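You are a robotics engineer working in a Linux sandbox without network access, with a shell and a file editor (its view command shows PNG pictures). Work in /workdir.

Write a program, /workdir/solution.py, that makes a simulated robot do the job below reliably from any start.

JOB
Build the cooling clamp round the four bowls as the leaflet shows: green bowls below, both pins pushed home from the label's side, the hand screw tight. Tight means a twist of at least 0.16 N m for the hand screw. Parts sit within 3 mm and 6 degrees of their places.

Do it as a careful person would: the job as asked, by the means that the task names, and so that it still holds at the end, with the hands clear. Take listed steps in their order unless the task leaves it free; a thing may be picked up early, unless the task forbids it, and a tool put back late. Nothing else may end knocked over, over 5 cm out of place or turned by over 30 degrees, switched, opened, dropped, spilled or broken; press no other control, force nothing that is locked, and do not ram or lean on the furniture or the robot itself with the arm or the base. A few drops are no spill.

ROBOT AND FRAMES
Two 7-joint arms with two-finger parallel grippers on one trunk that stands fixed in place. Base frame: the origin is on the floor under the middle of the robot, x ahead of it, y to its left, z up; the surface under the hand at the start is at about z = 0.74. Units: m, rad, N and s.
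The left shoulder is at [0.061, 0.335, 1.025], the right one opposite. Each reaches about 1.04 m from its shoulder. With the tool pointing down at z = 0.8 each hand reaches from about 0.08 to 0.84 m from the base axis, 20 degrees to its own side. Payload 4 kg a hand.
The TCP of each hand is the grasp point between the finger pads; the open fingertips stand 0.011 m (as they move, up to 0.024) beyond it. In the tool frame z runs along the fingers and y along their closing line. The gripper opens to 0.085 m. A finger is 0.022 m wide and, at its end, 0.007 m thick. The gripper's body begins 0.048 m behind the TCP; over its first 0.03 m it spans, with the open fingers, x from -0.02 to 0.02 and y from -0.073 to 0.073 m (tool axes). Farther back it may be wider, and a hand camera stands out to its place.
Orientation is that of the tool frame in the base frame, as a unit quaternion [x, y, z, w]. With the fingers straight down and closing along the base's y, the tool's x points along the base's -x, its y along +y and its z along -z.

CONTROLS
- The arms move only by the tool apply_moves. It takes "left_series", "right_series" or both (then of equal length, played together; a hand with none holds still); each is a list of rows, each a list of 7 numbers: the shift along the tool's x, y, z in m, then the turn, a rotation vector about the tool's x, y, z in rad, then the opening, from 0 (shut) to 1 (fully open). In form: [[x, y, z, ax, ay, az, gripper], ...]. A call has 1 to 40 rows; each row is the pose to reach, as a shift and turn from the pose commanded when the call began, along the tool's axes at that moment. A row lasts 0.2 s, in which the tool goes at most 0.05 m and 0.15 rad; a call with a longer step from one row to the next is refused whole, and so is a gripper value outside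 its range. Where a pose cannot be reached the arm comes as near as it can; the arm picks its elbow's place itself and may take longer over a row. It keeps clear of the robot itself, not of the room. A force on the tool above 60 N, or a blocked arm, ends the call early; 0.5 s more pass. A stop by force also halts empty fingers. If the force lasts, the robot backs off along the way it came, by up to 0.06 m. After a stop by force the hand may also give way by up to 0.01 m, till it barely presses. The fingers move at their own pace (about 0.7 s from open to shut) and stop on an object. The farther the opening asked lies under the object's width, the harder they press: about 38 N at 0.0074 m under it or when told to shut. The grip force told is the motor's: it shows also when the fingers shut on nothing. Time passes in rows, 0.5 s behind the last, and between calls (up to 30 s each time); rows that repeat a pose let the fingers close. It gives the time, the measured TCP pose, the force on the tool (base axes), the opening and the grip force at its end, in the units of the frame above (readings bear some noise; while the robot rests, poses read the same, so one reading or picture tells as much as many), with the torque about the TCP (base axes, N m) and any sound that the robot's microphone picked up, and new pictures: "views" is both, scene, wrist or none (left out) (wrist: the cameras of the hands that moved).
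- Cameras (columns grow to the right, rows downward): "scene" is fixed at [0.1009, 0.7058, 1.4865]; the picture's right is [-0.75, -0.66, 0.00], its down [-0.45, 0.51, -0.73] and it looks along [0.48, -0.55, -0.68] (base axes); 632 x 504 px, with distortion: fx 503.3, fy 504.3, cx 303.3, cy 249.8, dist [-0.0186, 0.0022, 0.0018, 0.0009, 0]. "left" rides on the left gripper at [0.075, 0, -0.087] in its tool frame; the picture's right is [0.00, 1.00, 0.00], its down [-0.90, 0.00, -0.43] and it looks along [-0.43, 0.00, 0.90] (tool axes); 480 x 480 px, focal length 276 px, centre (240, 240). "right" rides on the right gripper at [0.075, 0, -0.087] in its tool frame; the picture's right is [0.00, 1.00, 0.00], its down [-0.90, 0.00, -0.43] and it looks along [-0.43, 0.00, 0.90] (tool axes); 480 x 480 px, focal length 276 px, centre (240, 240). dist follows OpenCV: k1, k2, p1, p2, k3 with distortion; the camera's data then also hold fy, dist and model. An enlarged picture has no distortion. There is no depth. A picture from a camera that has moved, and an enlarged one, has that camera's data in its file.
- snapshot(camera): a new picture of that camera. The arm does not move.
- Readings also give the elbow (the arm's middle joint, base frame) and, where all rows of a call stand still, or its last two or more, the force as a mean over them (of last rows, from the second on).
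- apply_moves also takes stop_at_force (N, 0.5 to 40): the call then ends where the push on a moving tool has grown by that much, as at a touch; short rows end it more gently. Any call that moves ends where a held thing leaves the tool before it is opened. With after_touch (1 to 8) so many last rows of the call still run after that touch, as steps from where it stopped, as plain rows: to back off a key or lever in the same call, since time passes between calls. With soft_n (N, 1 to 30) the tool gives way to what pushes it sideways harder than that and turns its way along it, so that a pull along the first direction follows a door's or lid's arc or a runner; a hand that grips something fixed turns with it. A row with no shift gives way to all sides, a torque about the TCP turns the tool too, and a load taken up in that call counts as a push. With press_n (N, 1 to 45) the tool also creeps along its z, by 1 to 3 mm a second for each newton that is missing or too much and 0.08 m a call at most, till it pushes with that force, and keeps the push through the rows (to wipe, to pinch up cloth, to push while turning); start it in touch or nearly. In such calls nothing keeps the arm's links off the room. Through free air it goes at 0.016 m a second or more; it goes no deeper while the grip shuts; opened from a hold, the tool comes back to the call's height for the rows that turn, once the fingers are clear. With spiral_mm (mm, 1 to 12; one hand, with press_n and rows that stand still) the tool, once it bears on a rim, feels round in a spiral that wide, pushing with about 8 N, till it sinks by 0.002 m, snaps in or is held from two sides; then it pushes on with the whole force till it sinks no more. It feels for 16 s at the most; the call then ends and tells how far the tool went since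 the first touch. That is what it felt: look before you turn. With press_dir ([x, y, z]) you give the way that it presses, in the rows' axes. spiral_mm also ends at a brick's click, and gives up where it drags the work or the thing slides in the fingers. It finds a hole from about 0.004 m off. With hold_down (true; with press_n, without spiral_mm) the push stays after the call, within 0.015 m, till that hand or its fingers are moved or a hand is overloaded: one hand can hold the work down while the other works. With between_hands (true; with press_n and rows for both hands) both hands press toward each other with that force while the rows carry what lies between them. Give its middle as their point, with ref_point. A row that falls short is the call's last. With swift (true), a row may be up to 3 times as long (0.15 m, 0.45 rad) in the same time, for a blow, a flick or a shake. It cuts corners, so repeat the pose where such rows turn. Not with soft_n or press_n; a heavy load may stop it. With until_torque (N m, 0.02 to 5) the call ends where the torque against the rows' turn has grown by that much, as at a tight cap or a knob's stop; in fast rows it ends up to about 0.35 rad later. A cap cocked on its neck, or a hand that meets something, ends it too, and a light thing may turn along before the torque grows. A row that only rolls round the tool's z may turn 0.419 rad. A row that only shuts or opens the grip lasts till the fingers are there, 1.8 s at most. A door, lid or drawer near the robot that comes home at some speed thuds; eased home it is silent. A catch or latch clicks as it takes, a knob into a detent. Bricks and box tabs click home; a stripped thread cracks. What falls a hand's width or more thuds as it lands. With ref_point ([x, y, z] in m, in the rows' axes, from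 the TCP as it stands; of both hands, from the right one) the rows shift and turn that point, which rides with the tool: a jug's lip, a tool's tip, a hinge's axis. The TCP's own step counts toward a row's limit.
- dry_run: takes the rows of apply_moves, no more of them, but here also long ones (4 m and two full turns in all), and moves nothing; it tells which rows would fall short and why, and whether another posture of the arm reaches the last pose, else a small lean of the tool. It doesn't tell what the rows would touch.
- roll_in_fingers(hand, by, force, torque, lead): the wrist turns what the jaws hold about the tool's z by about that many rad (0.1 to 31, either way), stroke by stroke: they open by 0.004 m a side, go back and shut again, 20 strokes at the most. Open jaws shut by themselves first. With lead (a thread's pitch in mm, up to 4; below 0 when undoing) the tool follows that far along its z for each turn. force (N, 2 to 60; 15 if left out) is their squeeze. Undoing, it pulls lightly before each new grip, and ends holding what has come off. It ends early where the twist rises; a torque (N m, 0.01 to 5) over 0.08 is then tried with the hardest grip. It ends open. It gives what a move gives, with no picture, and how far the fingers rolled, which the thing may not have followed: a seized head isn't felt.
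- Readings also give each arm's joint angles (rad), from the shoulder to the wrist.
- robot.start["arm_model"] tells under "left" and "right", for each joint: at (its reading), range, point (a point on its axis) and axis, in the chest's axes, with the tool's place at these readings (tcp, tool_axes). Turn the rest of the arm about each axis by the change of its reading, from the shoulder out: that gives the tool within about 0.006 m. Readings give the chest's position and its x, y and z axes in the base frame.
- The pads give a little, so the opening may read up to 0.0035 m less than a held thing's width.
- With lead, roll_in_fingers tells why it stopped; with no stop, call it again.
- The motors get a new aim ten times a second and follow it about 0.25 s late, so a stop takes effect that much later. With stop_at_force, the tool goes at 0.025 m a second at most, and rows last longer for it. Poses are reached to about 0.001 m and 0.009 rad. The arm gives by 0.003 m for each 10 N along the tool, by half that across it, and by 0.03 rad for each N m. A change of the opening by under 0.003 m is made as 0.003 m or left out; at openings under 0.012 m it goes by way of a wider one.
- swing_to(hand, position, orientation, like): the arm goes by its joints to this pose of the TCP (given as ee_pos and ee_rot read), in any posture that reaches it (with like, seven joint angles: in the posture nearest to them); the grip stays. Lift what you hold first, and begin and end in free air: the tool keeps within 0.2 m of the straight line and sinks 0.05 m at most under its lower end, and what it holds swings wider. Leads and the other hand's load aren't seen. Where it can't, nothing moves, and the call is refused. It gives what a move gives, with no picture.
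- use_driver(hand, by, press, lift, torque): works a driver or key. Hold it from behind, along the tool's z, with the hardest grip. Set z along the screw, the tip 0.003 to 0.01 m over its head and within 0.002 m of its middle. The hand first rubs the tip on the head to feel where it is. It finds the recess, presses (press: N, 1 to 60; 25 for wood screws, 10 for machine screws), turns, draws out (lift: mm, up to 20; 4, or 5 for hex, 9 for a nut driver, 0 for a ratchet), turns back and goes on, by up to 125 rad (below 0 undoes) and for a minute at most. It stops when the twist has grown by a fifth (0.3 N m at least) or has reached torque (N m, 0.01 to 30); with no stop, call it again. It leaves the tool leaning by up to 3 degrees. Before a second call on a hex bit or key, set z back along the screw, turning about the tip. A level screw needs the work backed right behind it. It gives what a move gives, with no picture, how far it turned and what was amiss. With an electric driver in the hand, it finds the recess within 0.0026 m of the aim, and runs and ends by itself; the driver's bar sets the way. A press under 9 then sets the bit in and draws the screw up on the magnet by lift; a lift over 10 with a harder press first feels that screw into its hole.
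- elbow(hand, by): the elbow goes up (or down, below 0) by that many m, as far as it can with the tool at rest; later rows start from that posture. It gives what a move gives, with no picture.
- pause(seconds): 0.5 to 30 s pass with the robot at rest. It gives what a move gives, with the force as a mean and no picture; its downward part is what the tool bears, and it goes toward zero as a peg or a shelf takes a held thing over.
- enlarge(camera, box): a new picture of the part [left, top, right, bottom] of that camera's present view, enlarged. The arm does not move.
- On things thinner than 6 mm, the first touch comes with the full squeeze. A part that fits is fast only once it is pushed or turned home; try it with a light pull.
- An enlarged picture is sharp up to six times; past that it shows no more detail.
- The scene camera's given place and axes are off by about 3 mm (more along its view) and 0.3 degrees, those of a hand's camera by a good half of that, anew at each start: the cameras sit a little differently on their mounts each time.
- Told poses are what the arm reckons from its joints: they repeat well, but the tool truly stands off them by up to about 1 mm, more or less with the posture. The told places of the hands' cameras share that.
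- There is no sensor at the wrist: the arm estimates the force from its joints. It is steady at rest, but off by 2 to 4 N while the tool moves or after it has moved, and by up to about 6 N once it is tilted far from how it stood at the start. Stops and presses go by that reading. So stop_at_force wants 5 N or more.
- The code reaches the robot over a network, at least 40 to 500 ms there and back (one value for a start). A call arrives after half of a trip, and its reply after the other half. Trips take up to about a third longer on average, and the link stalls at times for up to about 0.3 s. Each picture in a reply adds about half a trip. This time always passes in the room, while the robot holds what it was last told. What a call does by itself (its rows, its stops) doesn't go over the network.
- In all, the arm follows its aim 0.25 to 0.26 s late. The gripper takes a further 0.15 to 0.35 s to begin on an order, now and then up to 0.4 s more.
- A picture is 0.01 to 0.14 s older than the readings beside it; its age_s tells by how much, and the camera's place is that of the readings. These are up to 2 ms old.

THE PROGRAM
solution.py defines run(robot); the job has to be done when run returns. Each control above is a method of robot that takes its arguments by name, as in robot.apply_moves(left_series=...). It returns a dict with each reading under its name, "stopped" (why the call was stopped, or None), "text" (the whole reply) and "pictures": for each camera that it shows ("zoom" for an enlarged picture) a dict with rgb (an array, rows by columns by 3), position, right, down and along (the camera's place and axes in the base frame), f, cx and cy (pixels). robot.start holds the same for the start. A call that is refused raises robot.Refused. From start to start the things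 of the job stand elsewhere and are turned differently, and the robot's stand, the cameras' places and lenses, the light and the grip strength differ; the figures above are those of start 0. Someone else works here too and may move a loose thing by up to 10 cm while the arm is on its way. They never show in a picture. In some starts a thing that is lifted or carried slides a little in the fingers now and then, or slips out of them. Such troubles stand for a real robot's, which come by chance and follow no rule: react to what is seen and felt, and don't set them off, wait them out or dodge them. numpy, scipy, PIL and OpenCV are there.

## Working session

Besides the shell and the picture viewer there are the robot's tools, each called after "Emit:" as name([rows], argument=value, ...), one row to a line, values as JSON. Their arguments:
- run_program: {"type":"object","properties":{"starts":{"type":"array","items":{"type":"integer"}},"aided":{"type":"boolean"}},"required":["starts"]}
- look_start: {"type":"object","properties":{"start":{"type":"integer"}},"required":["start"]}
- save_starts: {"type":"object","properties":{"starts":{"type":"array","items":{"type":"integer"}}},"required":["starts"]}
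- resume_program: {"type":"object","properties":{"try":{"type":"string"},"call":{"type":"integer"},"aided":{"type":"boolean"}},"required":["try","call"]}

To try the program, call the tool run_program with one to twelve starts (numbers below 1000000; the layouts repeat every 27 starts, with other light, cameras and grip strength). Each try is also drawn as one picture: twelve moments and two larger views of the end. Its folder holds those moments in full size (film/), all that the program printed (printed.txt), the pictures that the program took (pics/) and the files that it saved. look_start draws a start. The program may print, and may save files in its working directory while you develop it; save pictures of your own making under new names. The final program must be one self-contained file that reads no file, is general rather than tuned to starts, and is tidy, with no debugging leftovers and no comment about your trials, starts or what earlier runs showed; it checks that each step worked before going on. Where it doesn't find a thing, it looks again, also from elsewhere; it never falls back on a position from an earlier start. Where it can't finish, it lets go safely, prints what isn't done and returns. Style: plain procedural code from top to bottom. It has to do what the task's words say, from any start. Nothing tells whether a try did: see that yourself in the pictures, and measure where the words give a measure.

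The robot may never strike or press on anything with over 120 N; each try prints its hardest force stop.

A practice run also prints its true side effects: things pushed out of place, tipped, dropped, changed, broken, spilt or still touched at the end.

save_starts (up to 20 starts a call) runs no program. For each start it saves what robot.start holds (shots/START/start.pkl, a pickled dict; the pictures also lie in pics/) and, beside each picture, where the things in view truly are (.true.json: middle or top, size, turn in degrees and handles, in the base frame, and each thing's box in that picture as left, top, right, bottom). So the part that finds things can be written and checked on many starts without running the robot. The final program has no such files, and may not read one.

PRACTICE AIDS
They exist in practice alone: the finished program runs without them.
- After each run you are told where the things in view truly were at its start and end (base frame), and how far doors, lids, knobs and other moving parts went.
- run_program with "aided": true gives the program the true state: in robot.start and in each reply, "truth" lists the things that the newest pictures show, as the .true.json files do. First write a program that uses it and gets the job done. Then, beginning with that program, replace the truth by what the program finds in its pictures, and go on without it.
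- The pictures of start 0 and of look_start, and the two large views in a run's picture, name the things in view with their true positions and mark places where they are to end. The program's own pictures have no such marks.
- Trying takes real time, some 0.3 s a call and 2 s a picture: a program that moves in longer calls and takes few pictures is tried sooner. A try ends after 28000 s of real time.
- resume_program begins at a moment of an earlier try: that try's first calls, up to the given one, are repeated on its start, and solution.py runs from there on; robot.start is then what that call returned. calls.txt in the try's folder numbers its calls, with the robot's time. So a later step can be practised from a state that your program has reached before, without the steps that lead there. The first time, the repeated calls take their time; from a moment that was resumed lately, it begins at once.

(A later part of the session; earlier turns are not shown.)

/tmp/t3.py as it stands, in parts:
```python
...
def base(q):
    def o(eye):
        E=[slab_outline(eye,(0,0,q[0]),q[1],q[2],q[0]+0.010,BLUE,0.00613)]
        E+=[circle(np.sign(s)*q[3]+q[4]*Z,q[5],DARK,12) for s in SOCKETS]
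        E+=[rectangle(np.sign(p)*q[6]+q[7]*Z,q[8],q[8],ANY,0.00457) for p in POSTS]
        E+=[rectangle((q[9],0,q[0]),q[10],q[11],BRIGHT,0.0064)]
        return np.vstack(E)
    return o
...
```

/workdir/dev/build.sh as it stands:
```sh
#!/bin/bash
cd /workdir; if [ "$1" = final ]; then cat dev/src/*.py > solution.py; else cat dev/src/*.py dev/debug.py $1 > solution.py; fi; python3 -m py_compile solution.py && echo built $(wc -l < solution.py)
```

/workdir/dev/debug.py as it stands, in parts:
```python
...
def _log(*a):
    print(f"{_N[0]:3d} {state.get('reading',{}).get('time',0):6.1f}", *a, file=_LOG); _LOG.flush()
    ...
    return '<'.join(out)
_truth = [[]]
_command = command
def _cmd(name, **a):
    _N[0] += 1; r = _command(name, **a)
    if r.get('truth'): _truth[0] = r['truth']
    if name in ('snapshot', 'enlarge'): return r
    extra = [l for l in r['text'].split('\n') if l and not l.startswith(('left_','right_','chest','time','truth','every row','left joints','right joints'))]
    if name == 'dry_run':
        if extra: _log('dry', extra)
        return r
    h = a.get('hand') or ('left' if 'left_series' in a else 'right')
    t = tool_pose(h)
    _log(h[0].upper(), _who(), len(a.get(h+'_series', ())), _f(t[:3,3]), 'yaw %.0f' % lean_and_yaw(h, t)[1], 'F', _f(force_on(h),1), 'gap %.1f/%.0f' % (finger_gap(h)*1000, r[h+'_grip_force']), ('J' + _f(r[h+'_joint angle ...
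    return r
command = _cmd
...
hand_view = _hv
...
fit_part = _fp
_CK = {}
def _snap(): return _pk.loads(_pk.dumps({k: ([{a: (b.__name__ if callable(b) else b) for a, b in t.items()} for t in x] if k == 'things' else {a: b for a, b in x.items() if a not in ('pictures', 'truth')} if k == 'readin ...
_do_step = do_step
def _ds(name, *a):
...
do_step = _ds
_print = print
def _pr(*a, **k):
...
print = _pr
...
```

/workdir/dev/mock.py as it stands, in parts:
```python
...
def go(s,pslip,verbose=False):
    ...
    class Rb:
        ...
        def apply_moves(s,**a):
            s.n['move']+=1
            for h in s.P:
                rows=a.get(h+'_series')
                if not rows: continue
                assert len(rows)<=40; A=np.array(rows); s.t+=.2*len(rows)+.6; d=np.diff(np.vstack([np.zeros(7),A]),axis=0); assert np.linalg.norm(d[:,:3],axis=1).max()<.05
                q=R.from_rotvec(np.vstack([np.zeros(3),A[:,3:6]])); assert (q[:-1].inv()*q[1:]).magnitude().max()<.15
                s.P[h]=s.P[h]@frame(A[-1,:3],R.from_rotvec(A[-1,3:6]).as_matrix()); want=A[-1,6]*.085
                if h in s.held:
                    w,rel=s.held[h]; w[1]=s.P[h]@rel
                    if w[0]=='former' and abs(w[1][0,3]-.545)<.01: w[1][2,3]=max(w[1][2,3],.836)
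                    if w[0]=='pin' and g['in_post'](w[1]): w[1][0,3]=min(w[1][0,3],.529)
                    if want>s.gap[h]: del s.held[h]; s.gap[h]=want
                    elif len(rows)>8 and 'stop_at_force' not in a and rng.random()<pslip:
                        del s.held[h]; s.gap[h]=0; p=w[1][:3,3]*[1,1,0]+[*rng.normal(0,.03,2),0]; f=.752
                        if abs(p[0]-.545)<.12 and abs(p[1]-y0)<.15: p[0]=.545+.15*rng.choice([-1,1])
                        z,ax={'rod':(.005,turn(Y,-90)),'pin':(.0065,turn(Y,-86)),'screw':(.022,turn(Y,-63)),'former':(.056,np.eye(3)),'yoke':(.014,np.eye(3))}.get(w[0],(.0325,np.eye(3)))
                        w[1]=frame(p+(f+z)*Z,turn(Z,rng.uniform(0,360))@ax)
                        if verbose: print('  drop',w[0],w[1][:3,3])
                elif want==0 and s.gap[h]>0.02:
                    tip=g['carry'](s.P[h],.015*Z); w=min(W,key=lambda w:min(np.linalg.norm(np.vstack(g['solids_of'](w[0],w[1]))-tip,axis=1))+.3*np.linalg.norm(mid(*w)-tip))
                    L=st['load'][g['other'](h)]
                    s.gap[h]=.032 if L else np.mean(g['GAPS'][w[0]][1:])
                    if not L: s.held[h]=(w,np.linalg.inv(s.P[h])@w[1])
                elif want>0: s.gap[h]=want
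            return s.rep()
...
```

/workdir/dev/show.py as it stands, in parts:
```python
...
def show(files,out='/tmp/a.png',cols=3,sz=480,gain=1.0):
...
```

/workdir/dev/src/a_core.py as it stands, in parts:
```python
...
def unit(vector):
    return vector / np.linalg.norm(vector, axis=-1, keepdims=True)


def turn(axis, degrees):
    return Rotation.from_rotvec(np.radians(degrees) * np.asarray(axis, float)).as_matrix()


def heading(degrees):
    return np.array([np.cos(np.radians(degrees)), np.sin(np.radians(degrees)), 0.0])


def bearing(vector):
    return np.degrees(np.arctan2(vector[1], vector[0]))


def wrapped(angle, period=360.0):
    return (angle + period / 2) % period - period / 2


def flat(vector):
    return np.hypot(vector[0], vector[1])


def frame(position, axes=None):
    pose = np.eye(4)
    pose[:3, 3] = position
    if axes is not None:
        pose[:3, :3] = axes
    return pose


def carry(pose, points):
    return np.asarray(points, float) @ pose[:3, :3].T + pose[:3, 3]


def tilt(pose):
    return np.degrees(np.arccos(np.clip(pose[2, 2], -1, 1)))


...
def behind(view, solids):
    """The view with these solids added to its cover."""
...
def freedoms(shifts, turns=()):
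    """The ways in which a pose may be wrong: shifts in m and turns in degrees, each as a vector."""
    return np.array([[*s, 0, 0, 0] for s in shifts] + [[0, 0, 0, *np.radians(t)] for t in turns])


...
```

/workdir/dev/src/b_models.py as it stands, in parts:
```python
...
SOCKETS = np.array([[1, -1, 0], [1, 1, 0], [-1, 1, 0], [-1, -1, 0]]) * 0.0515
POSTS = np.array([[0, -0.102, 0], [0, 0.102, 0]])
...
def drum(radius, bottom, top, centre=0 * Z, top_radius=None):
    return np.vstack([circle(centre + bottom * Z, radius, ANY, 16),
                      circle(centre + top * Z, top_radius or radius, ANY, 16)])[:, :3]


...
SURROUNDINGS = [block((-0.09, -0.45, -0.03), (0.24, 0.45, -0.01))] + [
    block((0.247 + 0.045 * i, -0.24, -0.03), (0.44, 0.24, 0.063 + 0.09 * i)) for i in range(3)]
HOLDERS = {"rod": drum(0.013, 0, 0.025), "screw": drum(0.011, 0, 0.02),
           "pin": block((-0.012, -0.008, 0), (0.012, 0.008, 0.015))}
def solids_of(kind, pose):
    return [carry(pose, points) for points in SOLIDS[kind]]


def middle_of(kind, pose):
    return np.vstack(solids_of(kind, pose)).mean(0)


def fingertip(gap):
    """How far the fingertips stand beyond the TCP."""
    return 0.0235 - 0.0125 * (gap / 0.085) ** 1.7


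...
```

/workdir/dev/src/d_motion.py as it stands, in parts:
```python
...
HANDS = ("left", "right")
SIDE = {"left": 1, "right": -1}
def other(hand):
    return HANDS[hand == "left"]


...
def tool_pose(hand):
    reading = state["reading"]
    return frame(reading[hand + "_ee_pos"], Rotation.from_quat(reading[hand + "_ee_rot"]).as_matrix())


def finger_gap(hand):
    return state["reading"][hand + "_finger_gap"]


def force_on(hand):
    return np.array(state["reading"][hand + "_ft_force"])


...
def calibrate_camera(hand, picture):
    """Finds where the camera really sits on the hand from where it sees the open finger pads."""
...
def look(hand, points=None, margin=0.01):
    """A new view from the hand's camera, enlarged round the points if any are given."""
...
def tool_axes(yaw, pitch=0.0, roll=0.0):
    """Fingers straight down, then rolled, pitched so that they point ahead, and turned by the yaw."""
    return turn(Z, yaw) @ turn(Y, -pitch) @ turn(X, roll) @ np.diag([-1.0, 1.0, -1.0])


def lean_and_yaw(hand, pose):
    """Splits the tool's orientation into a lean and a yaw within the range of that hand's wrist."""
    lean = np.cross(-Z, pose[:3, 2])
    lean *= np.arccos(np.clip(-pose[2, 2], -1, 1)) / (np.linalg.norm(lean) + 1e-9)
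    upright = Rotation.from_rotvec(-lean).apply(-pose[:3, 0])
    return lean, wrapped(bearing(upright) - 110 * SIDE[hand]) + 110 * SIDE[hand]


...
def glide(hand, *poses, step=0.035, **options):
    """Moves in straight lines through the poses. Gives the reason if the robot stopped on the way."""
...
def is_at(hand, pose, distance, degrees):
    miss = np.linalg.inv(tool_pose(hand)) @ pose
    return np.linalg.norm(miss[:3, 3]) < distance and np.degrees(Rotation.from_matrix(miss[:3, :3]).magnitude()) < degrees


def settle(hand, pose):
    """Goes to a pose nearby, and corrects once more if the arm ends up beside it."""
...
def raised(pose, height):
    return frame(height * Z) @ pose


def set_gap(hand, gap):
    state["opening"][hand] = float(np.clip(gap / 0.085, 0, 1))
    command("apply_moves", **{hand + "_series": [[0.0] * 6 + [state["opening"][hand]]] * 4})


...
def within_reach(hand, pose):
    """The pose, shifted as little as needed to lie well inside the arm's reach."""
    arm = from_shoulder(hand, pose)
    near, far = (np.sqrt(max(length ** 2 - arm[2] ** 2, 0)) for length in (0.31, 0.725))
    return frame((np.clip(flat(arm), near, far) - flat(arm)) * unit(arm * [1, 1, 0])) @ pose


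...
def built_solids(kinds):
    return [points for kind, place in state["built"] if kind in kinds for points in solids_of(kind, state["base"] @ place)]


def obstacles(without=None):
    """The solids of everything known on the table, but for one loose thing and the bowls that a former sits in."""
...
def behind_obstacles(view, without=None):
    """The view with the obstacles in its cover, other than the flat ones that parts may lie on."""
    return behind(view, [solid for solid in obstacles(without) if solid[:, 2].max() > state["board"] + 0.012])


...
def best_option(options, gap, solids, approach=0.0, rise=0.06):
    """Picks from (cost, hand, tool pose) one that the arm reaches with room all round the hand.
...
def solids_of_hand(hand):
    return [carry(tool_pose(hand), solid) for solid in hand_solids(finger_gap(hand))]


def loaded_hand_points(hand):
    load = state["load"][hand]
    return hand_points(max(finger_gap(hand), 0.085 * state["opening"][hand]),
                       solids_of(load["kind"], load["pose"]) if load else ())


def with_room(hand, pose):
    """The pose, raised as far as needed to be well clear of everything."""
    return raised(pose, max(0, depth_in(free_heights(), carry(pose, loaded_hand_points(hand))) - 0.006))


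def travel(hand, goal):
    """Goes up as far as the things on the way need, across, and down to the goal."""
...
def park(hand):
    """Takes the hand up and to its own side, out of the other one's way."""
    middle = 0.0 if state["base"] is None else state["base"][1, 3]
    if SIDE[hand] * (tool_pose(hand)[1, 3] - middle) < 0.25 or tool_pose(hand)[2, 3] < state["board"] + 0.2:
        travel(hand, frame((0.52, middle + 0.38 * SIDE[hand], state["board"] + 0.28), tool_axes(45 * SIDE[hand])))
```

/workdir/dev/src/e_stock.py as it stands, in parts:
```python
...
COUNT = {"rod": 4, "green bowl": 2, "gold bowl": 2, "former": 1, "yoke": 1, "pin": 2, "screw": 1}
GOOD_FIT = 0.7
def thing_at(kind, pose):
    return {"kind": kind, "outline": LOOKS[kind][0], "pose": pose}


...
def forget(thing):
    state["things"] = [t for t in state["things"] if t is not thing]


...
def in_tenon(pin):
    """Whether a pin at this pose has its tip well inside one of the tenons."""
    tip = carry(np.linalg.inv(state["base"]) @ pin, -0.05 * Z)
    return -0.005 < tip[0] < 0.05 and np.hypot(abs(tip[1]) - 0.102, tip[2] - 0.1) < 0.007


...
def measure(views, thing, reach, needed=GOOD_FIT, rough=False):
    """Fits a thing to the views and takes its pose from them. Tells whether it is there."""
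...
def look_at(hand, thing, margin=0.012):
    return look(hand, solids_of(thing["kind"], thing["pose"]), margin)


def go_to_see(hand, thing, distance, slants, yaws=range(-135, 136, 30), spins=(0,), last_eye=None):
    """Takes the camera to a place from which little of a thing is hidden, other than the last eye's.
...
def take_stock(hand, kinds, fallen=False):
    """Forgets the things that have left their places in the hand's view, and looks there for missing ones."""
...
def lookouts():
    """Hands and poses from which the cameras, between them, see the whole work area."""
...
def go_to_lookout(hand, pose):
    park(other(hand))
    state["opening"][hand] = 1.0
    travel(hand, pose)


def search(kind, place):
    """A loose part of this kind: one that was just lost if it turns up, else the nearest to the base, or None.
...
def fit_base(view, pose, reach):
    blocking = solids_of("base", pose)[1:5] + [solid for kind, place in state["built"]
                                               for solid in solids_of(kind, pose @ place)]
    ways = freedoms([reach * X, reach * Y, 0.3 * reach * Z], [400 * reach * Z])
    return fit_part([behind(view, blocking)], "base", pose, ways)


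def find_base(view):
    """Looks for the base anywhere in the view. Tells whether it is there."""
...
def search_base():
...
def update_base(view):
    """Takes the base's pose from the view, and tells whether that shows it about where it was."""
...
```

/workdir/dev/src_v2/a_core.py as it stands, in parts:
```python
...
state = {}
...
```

```bash
cd /workdir; cat > dev/src/f_steps.py <<'E'


# ---------------------------------------------------------------- picking parts up

# For each kind of part: the opening with which to come, and the least and most gap while it is held.
GAPS = {"rod": (0.026, 0.007, 0.013), "green bowl": (0.0255, 0.003, 0.016), "gold bowl": (0.0255, 0.003, 0.016),
        "former": (0.06, 0.031, 0.04), "yoke": (0.054, 0.028, 0.036), "pin": (0.027, 0.0095, 0.016),
        "screw": (0.06, 0.031, 0.043)}


def levelled(pose):
    """The pose without its turn about its own axis."""
    lean = np.cross(Z, pose[:3, 2])
    return frame(pose[:3, 3], turn(lean / (np.linalg.norm(lean) + 1e-9), tilt(pose)))


def lengthwise(pose):
    """A frame on a lying part with x toward its tip and y level."""
    across = unit(np.cross(Z, -pose[:3, 2]))
    return frame(pose[:3, 3], np.array([-pose[:3, 2], across, np.cross(-pose[:3, 2], across)]).T)


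def end_for_end(rod):
    return rod @ frame(0.075 * Z, turn(X, 180))


def pinch(tip, yaw, pitch, gap, roll=0.0):
    """The tool's pose that has the middle of its fingertips at this point once they have closed to the gap."""
    return frame(tip, turn(X, roll) @ tool_axes(yaw, pitch)) @ frame(-fingertip(gap) * Z)


def holds_of(thing, hand):
    """The ways for a hand to take hold of a thing so that it can build it in: (cost, tool pose)."""
    kind, pose, side = thing["kind"], thing["pose"], SIDE[hand]
    if kind == "rod" and abs(pose[2, 2]) > 0.8:
        top = carry(pose if pose[2, 2] > 0 else end_for_end(pose), 0.068 * Z)
        return [(abs(yaw) / 40, frame(top, tool_axes(yaw, 20))) for yaw in range(-90, 91, 15)]
    if kind == "rod":
        return [(cost + 40 * (pose[2, 3] - end[2, 3]).clip(0), lengthwise(end) @ pinch(tip, yaw, pitch, 0.01))
                for end in (pose @ frame(0.075 * Z), end_for_end(pose) @ frame(0.075 * Z))
                for cost, tip, yaw, pitch in ((0, (0.0165, 0, 0.0041), 180, -50), (1, (0.018, 0, 0.0027), 180, -40),
                                              (2, (0.019, 0, 0.001), 0, 30), (2, (0.019, 0, 0.001), 180, -30))]
    if kind == "pin":
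        return [(cost, lengthwise(pose) @ pinch((x, 0, z), yaw, pitch, 0.013))
                for cost, x, z, yaw, pitch in ((0, -0.0115, -0.0062, 0, 25), (1, -0.0125, -0.0042, 0, 8))]
    if kind == "screw" and tilt(pose) > 35:
        return [(0, lengthwise(pose) @ pinch((0.013, 0, -0.005), yaw, pitch, 0.038))
                for yaw, pitch in ((0, 58), (180, -58))]
    if kind == "screw":
        poses = [pose @ frame(0.007 * Z, tool_axes(yaw, 15)) @ frame(-0.002 * X) for yaw in range(0, 360, 60)]
        return [(abs(lean_and_yaw(hand, hold)[1]) / 60, hold) for hold in poses]
    if kind == "yoke":
        return [(abs(pitch + 25) / 10, pose @ pinch(-0.0075 * Z, yaw, pitch, 0.032))
                for yaw in (90, -90) for pitch in (-25, -35)]
    if kind == "former":
        return [(abs(yaw) / 60, levelled(pose) @ frame(-0.002 * Z, tool_axes(yaw, 12))) for yaw in range(-120, 121, 15)]
    rims = [frame(0.062 * heading(angle) + 0.0005 * Z, tool_axes(angle - 90 * side, 0, -48 * side))
            for angle in range(0, 360, 10)]
    return [(abs(wrapped(bearing(rim[:3, 3]) - 180)) / 120, levelled(pose) @ rim @ frame(-0.0015 * Z)) for rim in rims]


def makeshift_holds_of(thing, hand):
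    """Ways to take hold of a small part that are only good for moving it into the open."""
    kind, pose = thing["kind"], thing["pose"]
    if kind not in ("rod", "pin", "screw") or abs(pose[2, 2]) > 0.85:
        return []
    spots = {"rod": (-0.005, -0.02, -0.0375, -0.055, -0.07), "pin": (-0.017, -0.009), "screw": (0, 0.007)}[kind]
    return [(abs(pitch) / 30 + abs(roll) / 10, lengthwise(pose) @ pinch((x, 0, z), yaw, pitch, GAPS[kind][1], roll))
            for x, yaw, roll in itertools.product(spots, (0, 180), (-30, -15, 0, 15, 30))
            for z, pitch in ((-0.003, 0), (-0.001, 20), (-0.001, -20))]


def plan_grasp(thing, hands):
    """Gives the hand, its pose, and whether that hold is one for building the thing in."""
    kind, pose = thing["kind"], thing["pose"]
    left_of_base = pose[1, 3] - state["base"][1, 3]
    nearer = "left" if left_of_base > (-0.06 if kind == "yoke" or "bowl" in kind else 0.06) else "right"
    solids = obstacles(thing) + [s for s in state["holders"] if flat(s.mean(0) - middle_of(kind, pose)) > 0.008]
    for holds, takers in ((holds_of, hands), (makeshift_holds_of, HANDS)):
        options = [(cost + 3 * (hand != nearer), hand, hold) for hand in takers for cost, hold in holds(thing, hand)]
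        with contextlib.suppress(RuntimeError):
            return *best_option(options, GAPS[kind][0], solids, 0.04), holds is holds_of
    raise RuntimeError(f"no hand gets at the {kind}")


def gripping(hand, kind):
    return GAPS[kind][1] < finger_gap(hand) < GAPS[kind][2]


def held_pose(hand):
    return tool_pose(hand) @ state["load"][hand]["pose"]


def held_solids(hand):
    return solids_of(state["load"][hand]["kind"], held_pose(hand))


def check_load(hand):
    load = state["load"][hand]
    if load and finger_gap(hand) < 0.002:
        state["lost"][load["kind"]] = middle_of(load["kind"], held_pose(hand))
        state["load"][hand] = None
        raise RuntimeError(f"the {load['kind']} has slipped out of the fingers")


def centred_between_pads(kind, in_hand):
    """Closing fingers bring a part's axis into their middle plane."""
    axis = in_hand[:3, 1 if kind == "yoke" else 2]
    swing = np.cross(axis, unit(axis * [1, 0, 1]))
    return frame(in_hand[:3, 3] * [1, 0, 1], Rotation.from_rotvec(swing).as_matrix() @ in_hand[:3, :3])


def fetch(thing, hands):
    """Looks at a thing from close by and takes hold of it. Gives the hand that holds it."""
    kind, planned_for = thing["kind"], thing["pose"]
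    hand, grasp, proper = plan_grasp(thing, hands)
    state["opening"][hand] = GAPS[kind][0] / 0.085
    aside = 0.045 * np.sign(grasp[2, 1] + 0.2 * (grasp[:3, 1] @ (tool_pose(hand) - grasp)[:3, 3]))
    views = []
    for offset in ((-0.03, aside, -0.09), (-0.03, 0, -0.06)):
        travel(hand, with_room(hand, within_reach(hand, raised(grasp @ frame(offset), 0.015))))
        views.append(look_at(hand, thing, 0.015))
    if not (measure(views[1:], thing, 0.005, GOOD_FIT - 0.2) and measure(views, thing, 0.003, GOOD_FIT - 0.17)):
        raise RuntimeError(f"the {kind} is no longer where it was")
    grasp = thing["pose"] @ np.linalg.inv(planned_for) @ grasp

    glide(hand, grasp @ frame(-0.04 * Z), step=0.02)
    settle(hand, grasp @ frame(-0.032 * Z))
    glide(hand, grasp, step=0.004, stop_at_force=10)
    arrived = is_at(hand, grasp, 0.003, 3)
    if arrived:
        set_gap(hand, 0)
    if not arrived or not gripping(hand, kind):
        set_gap(hand, GAPS[kind][0])
        glide(hand, grasp @ frame(-0.05 * Z), step=0.015)
        raise RuntimeError(f"the fingers did not get hold of the {kind}")

    in_hand = np.linalg.inv(tool_pose(hand)) @ thing["pose"]
    if kind == "rod" and np.linalg.norm(in_hand[:3, 3]) < np.linalg.norm(end_for_end(in_hand)[:3, 3]):
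        in_hand = end_for_end(in_hand)
    if "bowl" not in kind:
        in_hand = centred_between_pads(kind, in_hand)
    forget(thing)
    state["load"][hand] = {"kind": kind, "pose": in_hand, "taken at": tool_pose(hand), "tries left": 3 * proper}
    return hand


def lift(hand):
    glide(hand, raised(tool_pose(hand), 0.04), step=0.008)
    check_load(hand)


def lower(hand, goal, force=9):
    """Goes down to the goal gently. Gives how far above it the tool stopped."""
    glide(hand, goal, step=0.002, stop_at_force=force)
    check_load(hand)
    return tool_pose(hand)[2, 3] - goal[2, 3]


def relax(hand):
    """Gives way until the hand hardly presses on anything."""
    for _ in range(4):
        if np.linalg.norm(force_on(hand)) > 6:
            glide(hand, frame(0.0004 * force_on(hand)) @ tool_pose(hand), step=0.003)


def let_go(hand, retreat):
    """Opens the fingers a little and draws the hand back."""
    state["load"][hand] = None
    set_gap(hand, finger_gap(hand) + 0.014)
    glide(hand, frame(retreat) @ tool_pose(hand), step=0.01)


def set_down(hand):
    """Sets the held part down where the board has most room, the way up that it was when it was taken."""
    load, points = state["load"][hand], loaded_hand_points(hand)
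    board = state["surroundings"][0].mean(0)
    spots = board + np.array(list(itertools.product(np.linspace(-0.1, 0.1, 7), np.linspace(-0.39, 0.39, 27), [0])))
    clutter = np.vstack(obstacles()[len(SURROUNDINGS):] + state["holders"] + [drum(0.07, 0, 0, state["base"][:3, 3])])
    room = np.linalg.norm(spots[:, None, :2] - clutter[:, :2], axis=2).min(1).clip(0, 0.09)
    costs = 2 * np.linalg.norm(spots - tool_pose(hand)[:3, 3], axis=1) + 60 * (0.09 - room)
    options = []
    for number, yaw in itertools.product(np.argsort(costs)[:8], range(0, 360, 30)):
        pose = frame(0 * Z, turn(Z, yaw) @ load["taken at"][:3, :3])
        pose[:2, 3] = (spots[number] - middle_of(load["kind"], pose @ load["pose"]))[:2]
        pose[2, 3] = state["board"] - carry(pose, points)[:, 2].min()
        options.append((costs[number] + abs(lean_and_yaw(hand, pose)[1]) / 90, hand, pose))
    pose = best_option(options, finger_gap(hand) + 0.014, obstacles() + state["holders"])[1]
    travel(hand, raised(pose, 0.025))
    lower(hand, raised(pose, -0.008), 6)
    state["lost"][load["kind"]] = middle_of(load["kind"], held_pose(hand))
    let_go(hand, 0.01 * Z - 0.04 * tool_pose(hand)[:3, 2])


# ---------------------------------------------------------------- seeing how a part sits in the fingers

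# Ever larger slides between the pads: the handicap that a fit gets for each, the shift (m) and the swing (degrees).
SLIDES = ((0, 0.0012, 1), (0.06, 0.004, 4), (0.12, 0.01, 9), (0.2, 0.015, 20))


def look_at_load(hand):
    view = behind_obstacles(look(hand, held_solids(hand), 0.015))
    check_load(hand)
    return view


def look_past_load(hand):
    return behind(look(hand), held_solids(hand))


def look_from_side(hand):
    """The other hand's view of the held part, shifted so that both cameras agree on where the base is."""
    helper, thing = other(hand), thing_at(state["load"][hand]["kind"], held_pose(hand))
    yaws = [yaw for yaw in np.arange(-50, 51, 25) - 90 * SIDE[helper] if abs(heading(yaw) @ tool_pose(hand)[:3, 1]) > 0.7]
    go_to_see(helper, thing, 0.3, (45, 55), yaws, range(-90, 91, 45))
    seen, support = fit_base(behind(look(helper), solids_of_hand(hand)), state["base"], 0.004)
    view = look_at(helper, thing, 0.03)
    view["eye"] += (state["base"] - seen)[:3, 3] * (support > GOOD_FIT)
    return behind(behind_obstacles(view), solids_of_hand(hand))


def fit_load(hand, view, slides, needed):
    """Takes the held part's pose from a view, with as small a slide as will do. Tells whether it shows there."""
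    load, tool, supposed = state["load"][hand], tool_pose(hand), held_pose(hand)
    kind, (x, y, z) = load["kind"], tool[:3, :3].T
    about_pads = np.r_[tool[:3, :3] @ np.cross(Y, load["pose"][:3, 3] - 0.012 * Z), y]
    turns = {"screw": [15 * supposed[:3, 2]], "yoke": [0.5 * Z], "former": [x], "pin": [Z], "rod": [0.5 * x]}
    play = 0.002 if "bowl" in kind else 0.0005
    best = needed
    for handicap, shift, swing in slides:
        if best < 1 - handicap:
            ways = freedoms([shift * x, shift * z, play * y], turns.get(kind, [3 * x, 3 * z]))
            pose, support = fit_part([view], kind, supposed, np.vstack([ways, np.radians(swing) * about_pads]))
            if support - handicap > best:
                best, load["pose"] = support - handicap, np.linalg.inv(tool) @ pose
    return best > needed


def measure_load(hand, doubt=False):
    """Finds how the part sits in the fingers now. A thin one that may have slid also needs a look from the side."""
    kind, slides = state["load"][hand]["kind"], SLIDES
    if kind in ("rod", "pin"):
        if not doubt and fit_load(hand, look_at_load(hand), SLIDES[:1], 0.8):
            return
        with contextlib.suppress(RuntimeError):
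            if fit_load(hand, look_from_side(hand), SLIDES, 0.55):
                slides = SLIDES[:2]
    if not fit_load(hand, look_at_load(hand), slides, 0.5):
        raise RuntimeError(f"it does not show how the {kind} sits in the fingers")


# ---------------------------------------------------------------- bringing parts to their places
# A place is the pose that a part is to have in the base's frame.

def tool_for(hand, place):
    """The tool's pose that puts the held part at a place."""
    return state["base"] @ place @ np.linalg.inv(state["load"][hand]["pose"])


def aim_for(hand, place):
    """The tool's pose that puts a round held part at a place, turned about its axis as it is now."""
    offset = (state["base"] @ place)[:3, :3].T @ held_pose(hand)[:3, :3]
    spin = np.degrees(np.arctan2(offset[1, 0] - offset[0, 1], offset[0, 0] + offset[1, 1]))
    return tool_for(hand, place @ frame(0 * Z, turn(Z, spin)))


def hover(hand, place, height, yaw, spins=range(0, 360, 10), solids=None, doubt=False):
    """Brings the held part above its place, with the hand's yaw near the one asked, and measures part and base."""
    for _ in range(4):
        poses = [tool_for(hand, place @ frame(0 * Z, turn(Z, spin))) for spin in spins]
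        options = [(min(abs(lean_and_yaw(hand, pose)[1] - yaw) / 25, 5), hand, pose) for pose in poses]
        travel(hand, raised(best_option(options, finger_gap(hand) + 0.014, solids or obstacles())[1], height))
        view = look_past_load(hand)
        if update_base(view):
            supposed = np.vstack(held_solids(hand))
            measure_load(hand, doubt)
            if np.abs(np.vstack(held_solids(hand)) - supposed).max() < 0.008:
                return
        elif not find_base(view):
            search_base()
    raise RuntimeError("the part and the base do not hold still")


def feel_for_hole(hand, direction):
    rows = [[0.0] * 6 + [state["opening"][hand]]] * 5
    command("apply_moves", **{hand + "_series": rows}, press_n=12, spiral_mm=5,
            press_dir=list(direction @ tool_pose(hand)[:3, :3]))
    check_load(hand)


def thread_on(hand, place, depth, aim):
    """Lowers the held part into its hole or over its tenons, which it first meets `depth` above its place."""
    for attempt in range(3):
        settle(hand, raised(aim(hand, place), depth + 0.007))
        measure_load(hand, doubt=attempt > 0)
        goal = aim(hand, place)
        settle(hand, raised(goal, depth + 0.004))
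        short = lower(hand, raised(goal, -0.002)) - 0.002
        if short > 0.6 * depth and attempt > 0:
            feel_for_hole(hand, -Z)
            short = tool_pose(hand)[2, 3] - goal[2, 3]
        if short < min(0.4 * depth, 0.005 + 0.003 * attempt):
            let_go(hand, 0.04 * Z)
            return
        glide(hand, raised(tool_pose(hand), max(depth + 0.008 - short, 0.008)), step=0.005)
        check_load(hand)
        update_base(look_past_load(hand))
    raise RuntimeError("the part does not go down to its place")


def put_rod(hand, place):
    hover(hand, place, 0.038, 0)
    thread_on(hand, place, 0.024, aim_for)


def put_bowl(hand, place):
    """The finger under the rim cannot follow into a bowl below, so later bowls are let go a little higher."""
    above_rods = 0.112 - place[2, 3]
    posts_and_rods = solids_of("base", state["base"])[1:5] + built_solids(["rod"])
    hover(hand, place, above_rods + 0.006, 100 * SIDE[hand], solids=posts_and_rods)
    settle(hand, raised(aim_for(hand, place), above_rods - 0.023))
    measure_load(hand)
    goal = aim_for(hand, place)
    settle(hand, raised(goal, above_rods - 0.025))
    if lower(hand, raised(goal, 0.02 if built_solids(["green bowl"]) else 0.003), 7) > 0.012:
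        lift(hand)
        raise RuntimeError("something is in the bowl's way")
    let_go(hand, 0.035 * unit((tool_pose(hand) - state["base"])[:3, 3] * [1, 1, 0]) + 0.02 * Z)
    glide(hand, raised(tool_pose(hand), 0.025))


def stack_offset(view):
    """How far the view shows the top bowl's rim off the base's middle, or None if it does not show."""
    place = [place for kind, place in state["built"] if "bowl" in kind][-1]
    ways = freedoms([0.003 * X, 0.003 * Y, 0.002 * Z], [X, Y])
    rim, support = fit_part([behind(view, built_solids(["rod"]))], "gold bowl", state["base"] @ place, ways)
    return (rim - state["base"])[:3, 3] * [1, 1, 0] if support > GOOD_FIT else None


def put_former(hand, place):
    """Presses the former into the bowls, and pushes their stack to the middle with it. It has 3 mm of play in them."""
    hover(hand, place, 0.05, 0)
    settle(hand, raised(aim_for(hand, place), 0.028))
    measure_load(hand)
    goal = aim_for(hand, place)
    settle(hand, raised(goal, 0.024))
    seat = raised(goal, lower(hand, raised(goal, -0.01), 15) - 0.01)
    settle(hand, raised(seat, 0.003))
    stroke, last_way = 0.003, 0 * X
    for _ in range(5):
        view = look(hand)
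        check_load(hand)
        update_base(behind(view, held_solids(hand)))
        offset, goal = stack_offset(view), raised(aim_for(hand, place), seat[2, 3] + 0.002 - aim_for(hand, place)[2, 3])
        if offset is None or flat(offset) < 0.001:
            break
        stroke, last_way = np.clip(stroke - offset @ last_way, 0.002, 0.006), -unit(offset)
        glide(hand, frame(stroke * last_way) @ goal, step=0.001)
    settle(hand, goal)
    lower(hand, raised(goal, -0.006), 8)
    let_go(hand, 0.04 * Z)


def put_yoke(hand, place):
    hover(hand, frame(-0.045 * X) @ place, 0.045, 90 * SIDE[hand], spins=(0, 180))
    place = place @ frame(0 * Z, turn(Z, 180 * (held_pose(hand)[:3, 0] @ state["base"][:3, 0] < 0)))
    thread_on(hand, place, 0.034, tool_for)


def hold_clamp(hand):
    """Takes the yoke by its middle and braces it down and toward the label."""
    hold = state["base"] @ pinch(0.0895 * Z, 90 * SIDE[hand], -30, 0.032)
    state["opening"][hand] = 0.052 / 0.085
    travel(hand, raised(hold, 0.03))
    settle(hand, raised(hold, 0.02))
    glide(hand, hold, step=0.004, stop_at_force=10)
    set_gap(hand, 0)
    if not gripping(hand, "yoke"):
        raise RuntimeError("the other hand did not get hold of the yoke")
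    glide(hand, frame(-0.018 * Z - 0.003 * state["base"][:3, 0]) @ tool_pose(hand), step=0.003)


def release_clamp(hand):
    relax(hand)
    set_gap(hand, 0.052)
    glide(hand, raised(tool_pose(hand), 0.04), step=0.01)
    park(hand)


def start_pin(hand, place):
    """Lines the held pin up and slides it in with little force, until its tip is seen to be in the tenon."""
    for attempt in range(4):
        settle(hand, aim_for(hand, frame((-0.052, 0, 0.001)) @ place))
        if attempt == 3 or not fit_load(hand, look_at_load(hand), SLIDES[:1], 0.6):
            raise RuntimeError("the pin does not go into the tenon")
        update_base(look_past_load(hand))
        settle(hand, aim_for(hand, frame(-0.047 * X) @ place))
        stopped = glide(hand, aim_for(hand, frame(-0.026 * X) @ place), step=0.003, stop_at_force=9 + 3 * attempt)
        check_load(hand)
        if stopped and attempt > 0:
            feel_for_hole(hand, state["base"][:3, 0])
        if update_base(look_past_load(hand)) and in_tenon(held_pose(hand)):
            return
        glide(hand, frame(-0.012 * state["base"][:3, 0]) @ tool_pose(hand), step=0.003)


def put_pin(hand, place):
    """The push aims well past home, as both arms give."""
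    pin = held_pose(hand)
    spin = place[:3, :3].T @ lengthwise(pin)[:3, :3].T @ pin[:3, :3]
    hover(hand, frame(-0.063 * X) @ place @ frame(0 * Z, spin), 0.004, 0, spins=(0,), doubt=True)
    try:
        hold_clamp(other(hand))
        start_pin(hand, place)
        ahead = state["base"][:3, 0]
        to_go = (aim_for(hand, place) - tool_pose(hand))[:3, 3] @ ahead
        glide(hand, frame((to_go + 0.014) * ahead) @ tool_pose(hand), step=0.003, stop_at_force=26)
        relax(hand)
        let_go(hand, 0.04 * Z - 0.01 * ahead)
    finally:
        release_clamp(other(hand))


def press_pin(hand, thing, place):
    """Pushes a pin that stands out of its tenon home with the shut fingertips."""
    ahead = state["base"][:3, 0]
    home = state["base"] @ pinch(place[:3, 3] + (-0.028, 0, -0.004), 0, 15, 0)
    start = frame(((thing["pose"] - state["base"] @ place)[:3, 3] @ ahead - 0.008) * ahead) @ home
    park(other(hand))
    state["opening"][hand] = 0.0
    travel(hand, raised(start, 0.02))
    settle(hand, start)
    try:
        hold_clamp(other(hand))
        glide(hand, frame(0.022 * ahead) @ home, step=0.003, stop_at_force=40)
        relax(hand)
        glide(hand, frame(-0.01 * ahead) @ tool_pose(hand), frame(0.04 * Z - 0.01 * ahead) @ tool_pose(hand), step=0.01)
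    finally:
        release_clamp(other(hand))


def put_screw(hand, place):
    hover(hand, place, 0.025, 0)
    thread_on(hand, place, 0.013, aim_for)


# ---------------------------------------------------------------- checking the work

# How far a part may be seen off its place: sideways (m), in height (m) and in lean (degrees).
# The former centres and levels the bowls later on.
TOLERANCE = {"rod": (0.0025, 0.004, 5), "green bowl": (0.007, 0.007, 9), "gold bowl": (0.007, 0.007, 9),
             "former": (0.002, 0.005, 4), "yoke": (0.003, 0.006, 3), "pin": (0.0022, 0.004, 5),
             "screw": (0.003, 0.005, 6)}


def in_place(thing, place, slack=0.0):
    kind, pose = thing["kind"], np.linalg.inv(state["base"]) @ thing["pose"]
    miss = middle_of(kind, pose) - middle_of(kind, place)
    sideways, height, lean = TOLERANCE[kind]
    leans = tilt(np.linalg.inv(place) @ pose)
    if kind == "rod":
        leans = min(leans, 180 - leans)
    return flat(miss) < sideways + slack and abs(miss[2]) < height + slack and leans < lean


def inspect(hand, kind, place):
    """Looks at a part that has just been put at its place. Gives it as it is found there, and the view."""
    thing = thing_at(kind, state["base"] @ place)
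    state["things"].append(thing)
    try:
        go_to_see(hand, thing, 0.22 if kind in ("yoke", "rod") else 0.18, (30,) if kind == "rod" else (0,))
        view = behind(look(hand), solids_of(kind, thing["pose"]))
        if not update_base(view) and not find_base(view):
            search_base()
    finally:
        forget(thing)
    thing["pose"] = state["base"] @ place
    view = look_at(hand, thing, 0.025 if kind in ("former", "pin") else 0.012)
    if not measure([view], thing, 0.004, GOOD_FIT - 0.1):
        state["lost"][kind] = thing["pose"][:3, 3]
        raise RuntimeError(f"the {kind} does not show at its place")
    state["things"].append(thing)
    return thing, view


def stack_centred(view, slack):
    offset = stack_offset(view)
    return offset is not None and flat(offset) < 0.002 + slack


# ---------------------------------------------------------------- the steps of the leaflet

def build_in(kind, place, put):
    """Fetches a part and puts it in, again and again until a look shows it in its place. Tells whether it is."""
    hands = HANDS if kind != "pin" else ["left" if place[1, 3] > 0 else "right"]
    hand, thing = hands[0], None
    for attempt in range(12):
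        state["whim"], slack = 0.3 * attempt, min(0.0003 * attempt, 0.0008)
        try:
            if not state["load"][hand]:
                thing = thing or search(kind, place) or search(kind, place)
                if thing is None:
                    return False
                if kind != "former" and in_place(thing, place, slack):
                    break
                if kind == "pin" and in_tenon(thing["pose"]):
                    hand = hands[0]
                    press_pin(hand, thing, place)
                    forget(thing)
                else:
                    hand = fetch(thing, hands)
                    lift(hand)
            load, thing = state["load"][hand], None
            if load and load["tries left"] == 0:
                set_down(hand)
                continue
            if load:
                load["tries left"] -= 1
                put(hand, place)
            thing, view = inspect(hand, kind, place)
            if in_place(thing, place, slack) and (kind != "former" or stack_centred(view, slack)):
                break
            print(f"The {kind} is not quite in its place.")
        except RuntimeError as trouble:
            print(f"Trying again: {trouble}.")
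            thing = None
    else:
        return False
    forget(thing)
    state["built"].append((kind, place))
    state["whim"] = 0.0
    return True


def turn_knob(height):
    """Turns the hand screw in, with the TCP this high over the base. Gives the hand and whether the twist was reached."""
    grasps = [(0, hand, state["base"] @ frame(height * Z, tool_axes(90 * SIDE[hand]))) for hand in HANDS]
    hand, grasp = best_option(grasps, 0.06, [], 0.03)
    state["opening"][hand] = 0.06 / 0.085
    travel(hand, raised(grasp, 0.04))
    if not update_base(look(hand)):
        raise RuntimeError("the base does not show under the hand screw")
    grasp[:2, 3] = state["base"][:2, 3]
    settle(hand, raised(grasp, 0.02))
    glide(hand, grasp, step=0.004, stop_at_force=10)
    settle(hand, grasp)
    for _ in range(8):
        stopped = command("roll_in_fingers", hand=hand, by=20, force=25, lead=1.5, torque=0.28)["stopped"]
        if stopped:
            break
    set_gap(hand, 0.062)
    glide(hand, raised(tool_pose(hand), 0.05), step=0.01)
    return hand, "torque asked for" in (stopped or "")


def tighten_screw():
    """Turns the knob until the twist is well over what counts as tight, and checks that the screw has gone down."""
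    state["built"] = [(kind, place) for kind, place in state["built"] if kind != "screw"]
    place, top = frame(0.116 * Z), 0.125
    for attempt in range(4):
        state["whim"] = float(attempt)
        try:
            hand, tight = turn_knob(top + 0.007)
            screw = inspect(hand, "screw", place)[0]
            forget(screw)
            if tight and in_place(screw, place):
                return True
            top = np.clip((screw["pose"] - state["base"])[2, 3], 0.116, 0.125)
        except RuntimeError as trouble:
            print(f"Trying again: {trouble}.")
    return False


STEPS = ([(f"rod {i + 1}", "rod", frame(SOCKETS[i]), put_rod) for i in range(4)]
         + [(f"bowl {i + 1}", "green bowl" if i < 2 else "gold bowl", frame((0.0328 + 0.0042 * i) * Z), put_bowl)
            for i in range(4)]
         + [("former", "former", frame(0.074 * Z), put_former), ("yoke", "yoke", frame(0.096 * Z), put_yoke)]
         + [(f"pin {i + 1}", "pin", frame(POSTS[i] + (-0.016, 0, 0.1), turn(Y, -90)), put_pin) for i in range(2)]
         + [("hand screw", "screw", frame(0.125 * Z), put_screw)])


def start_up(robot):
    """Calibrates the cameras, and finds the base and as many of the parts as show."""
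    start = robot.start
    chest = frame(start["chest position"], np.transpose(start["chest axes"]))
    state.update(robot=robot, reading=dict(start), camera={}, base=None, things=[], built=[], holders=[], lost={},
                 surroundings=[], load=dict.fromkeys(HANDS), opening=dict.fromkeys(HANDS, 1.0), board=0.752, whim=0.0,
                 area=((0.3, 0.86), (-0.6, 0.75)), dice=np.random.default_rng(0),
                 posture={hand: start[hand + "_joint angles"] for hand in HANDS},
                 shoulder={hand: carry(chest, start["arm_model"][hand]["point"][1]) for hand in HANDS})
    calibrated = {hand: calibrate_camera(hand, start["pictures"][hand]) for hand in HANDS}
    if not any(find_base(hand_view(hand, start["pictures"][hand])) for hand in HANDS):
        search_base()
    state["surroundings"] = [carry(state["base"], solid) for solid in SURROUNDINGS]
    for number, (hand, pose) in enumerate(lookouts()):
        if number < 3 or number < 8 and any(map(missing, COUNT)):
            go_to_lookout(hand, pose)
            if not calibrated[hand]:
                calibrated[hand] = calibrate_camera(hand, command("snapshot", camera=hand)["pictures"][hand])
            take_stock(hand, COUNT)
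    for thing in state["things"]:
        if thing["kind"] in HOLDERS:
            foot = middle_of(thing["kind"], thing["pose"]) * [1, 1, 0] + state["board"] * Z
            state["holders"].append(HOLDERS[thing["kind"]] + foot)


def run(robot):
    not_done = [name for name, *_ in STEPS] + ["tightening the hand screw"]
    try:
        start_up(robot)
        for _, kind, place, put in STEPS:
            if not build_in(kind, place, put):
                break
            not_done.pop(0)
        if len(not_done) == 1 and tighten_screw():
            not_done.pop(0)
    except RuntimeError as trouble:
        print(f"Giving up: {trouble}.")
    for hand in sorted(HANDS, key=lambda hand: not state["load"][hand]):
        with contextlib.suppress(RuntimeError):
            if state["load"][hand]:
                set_down(hand)
        with contextlib.suppress(RuntimeError):
            park(hand)
    print("Not done: " + ", ".join(not_done) + "." if not_done else "The clamp is built and the hand screw is tight.")
E
python3 - <<'E'
s=open('/workdir/dev/debug.py').read()
a=s.index('_do_step = do_step'); b=s.index('_print = print')
s=s[:a]+'''_build_in = build_in
def _bi(kind, place, put):
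    name = STEPS[len(state['built'])][0]
    _CK[_N[0]] = (name, _snap()); _pk.dump(_CK, open('ck.pkl', 'wb'))
    _log('=====', name); _STEP[0] = name
    r = _build_in(kind, place, put)
    _log('===== result', name, r)
    return r
build_in = _bi; _STEP = [None]
'''+s[b:]
s=s.replace("    _N[0] += 1; r = _command(name, **a)\n","    _N[0] += 1\n    if _N[0] > _LIMIT: raise SystemError('call limit')\n    r = _command(name, **a)\n").replace("_truth = [[]]","_truth = [[]]; _LIMIT = 950")
open('/workdir/dev/debug.py','w').write(s)
m=open('/workdir/dev/mock.py').read().replace("g['in_post']","g['in_tenon']"); open('/workdir/dev/mock.py','w').write(m)
E
dev/build.sh; time python3 dev/mock.py 0 3 | tail -20
```

```text
built 1747
The clamp is built and the hand screw is tight.
3 {'move': 256, 'pic': 149, 'dry': 43, 'swing': 4} t625 ['The clamp is built and the hand screw is tight.'] slips 0
real	0m26.321s
user	0m26.516s
sys	0m0.201s
```

```bash
cd /workdir; (timeout 280 python3 dev/mock.py 0.06 1 5 8 2>&1 | tail -12) & (timeout 280 python3 dev/mock.py 0.1 14 17 2>&1 | tail -12); wait
```

```text
14 {'move': 352, 'pic': 181, 'dry': 76, 'swing': 4} t875 ['Not done: pin 1, pin 2, hand screw, tightening the hand scre'] slips 1
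17 {'move': 279, 'pic': 161, 'dry': 51, 'swing': 5} t676 ['The clamp is built and the hand screw is tight.'] slips 2
1 {'move': 151, 'pic': 111, 'dry': 25, 'swing': 4} t371 ['Trying again: no hand gets at the gold bowl.', 'Trying again: no hand gets at the gold bowl.', 'Trying again: no hand gets at the gold bowl.', 'Trying again: no hand gets at the gold bowl.', 'Trying again: no hand gets at the gold bowl.', 'Trying again: no hand gets at the gold bowl.'] slips 1
5 {'move': 268, 'pic': 155, 'dry': 47, 'swing': 6} t652 ['The clamp is built and the hand screw is tight.'] slips 1
8 {'move': 257, 'pic': 149, 'dry': 43, 'swing': 4} t628 ['The clamp is built and the hand screw is tight.'] slips 0
```

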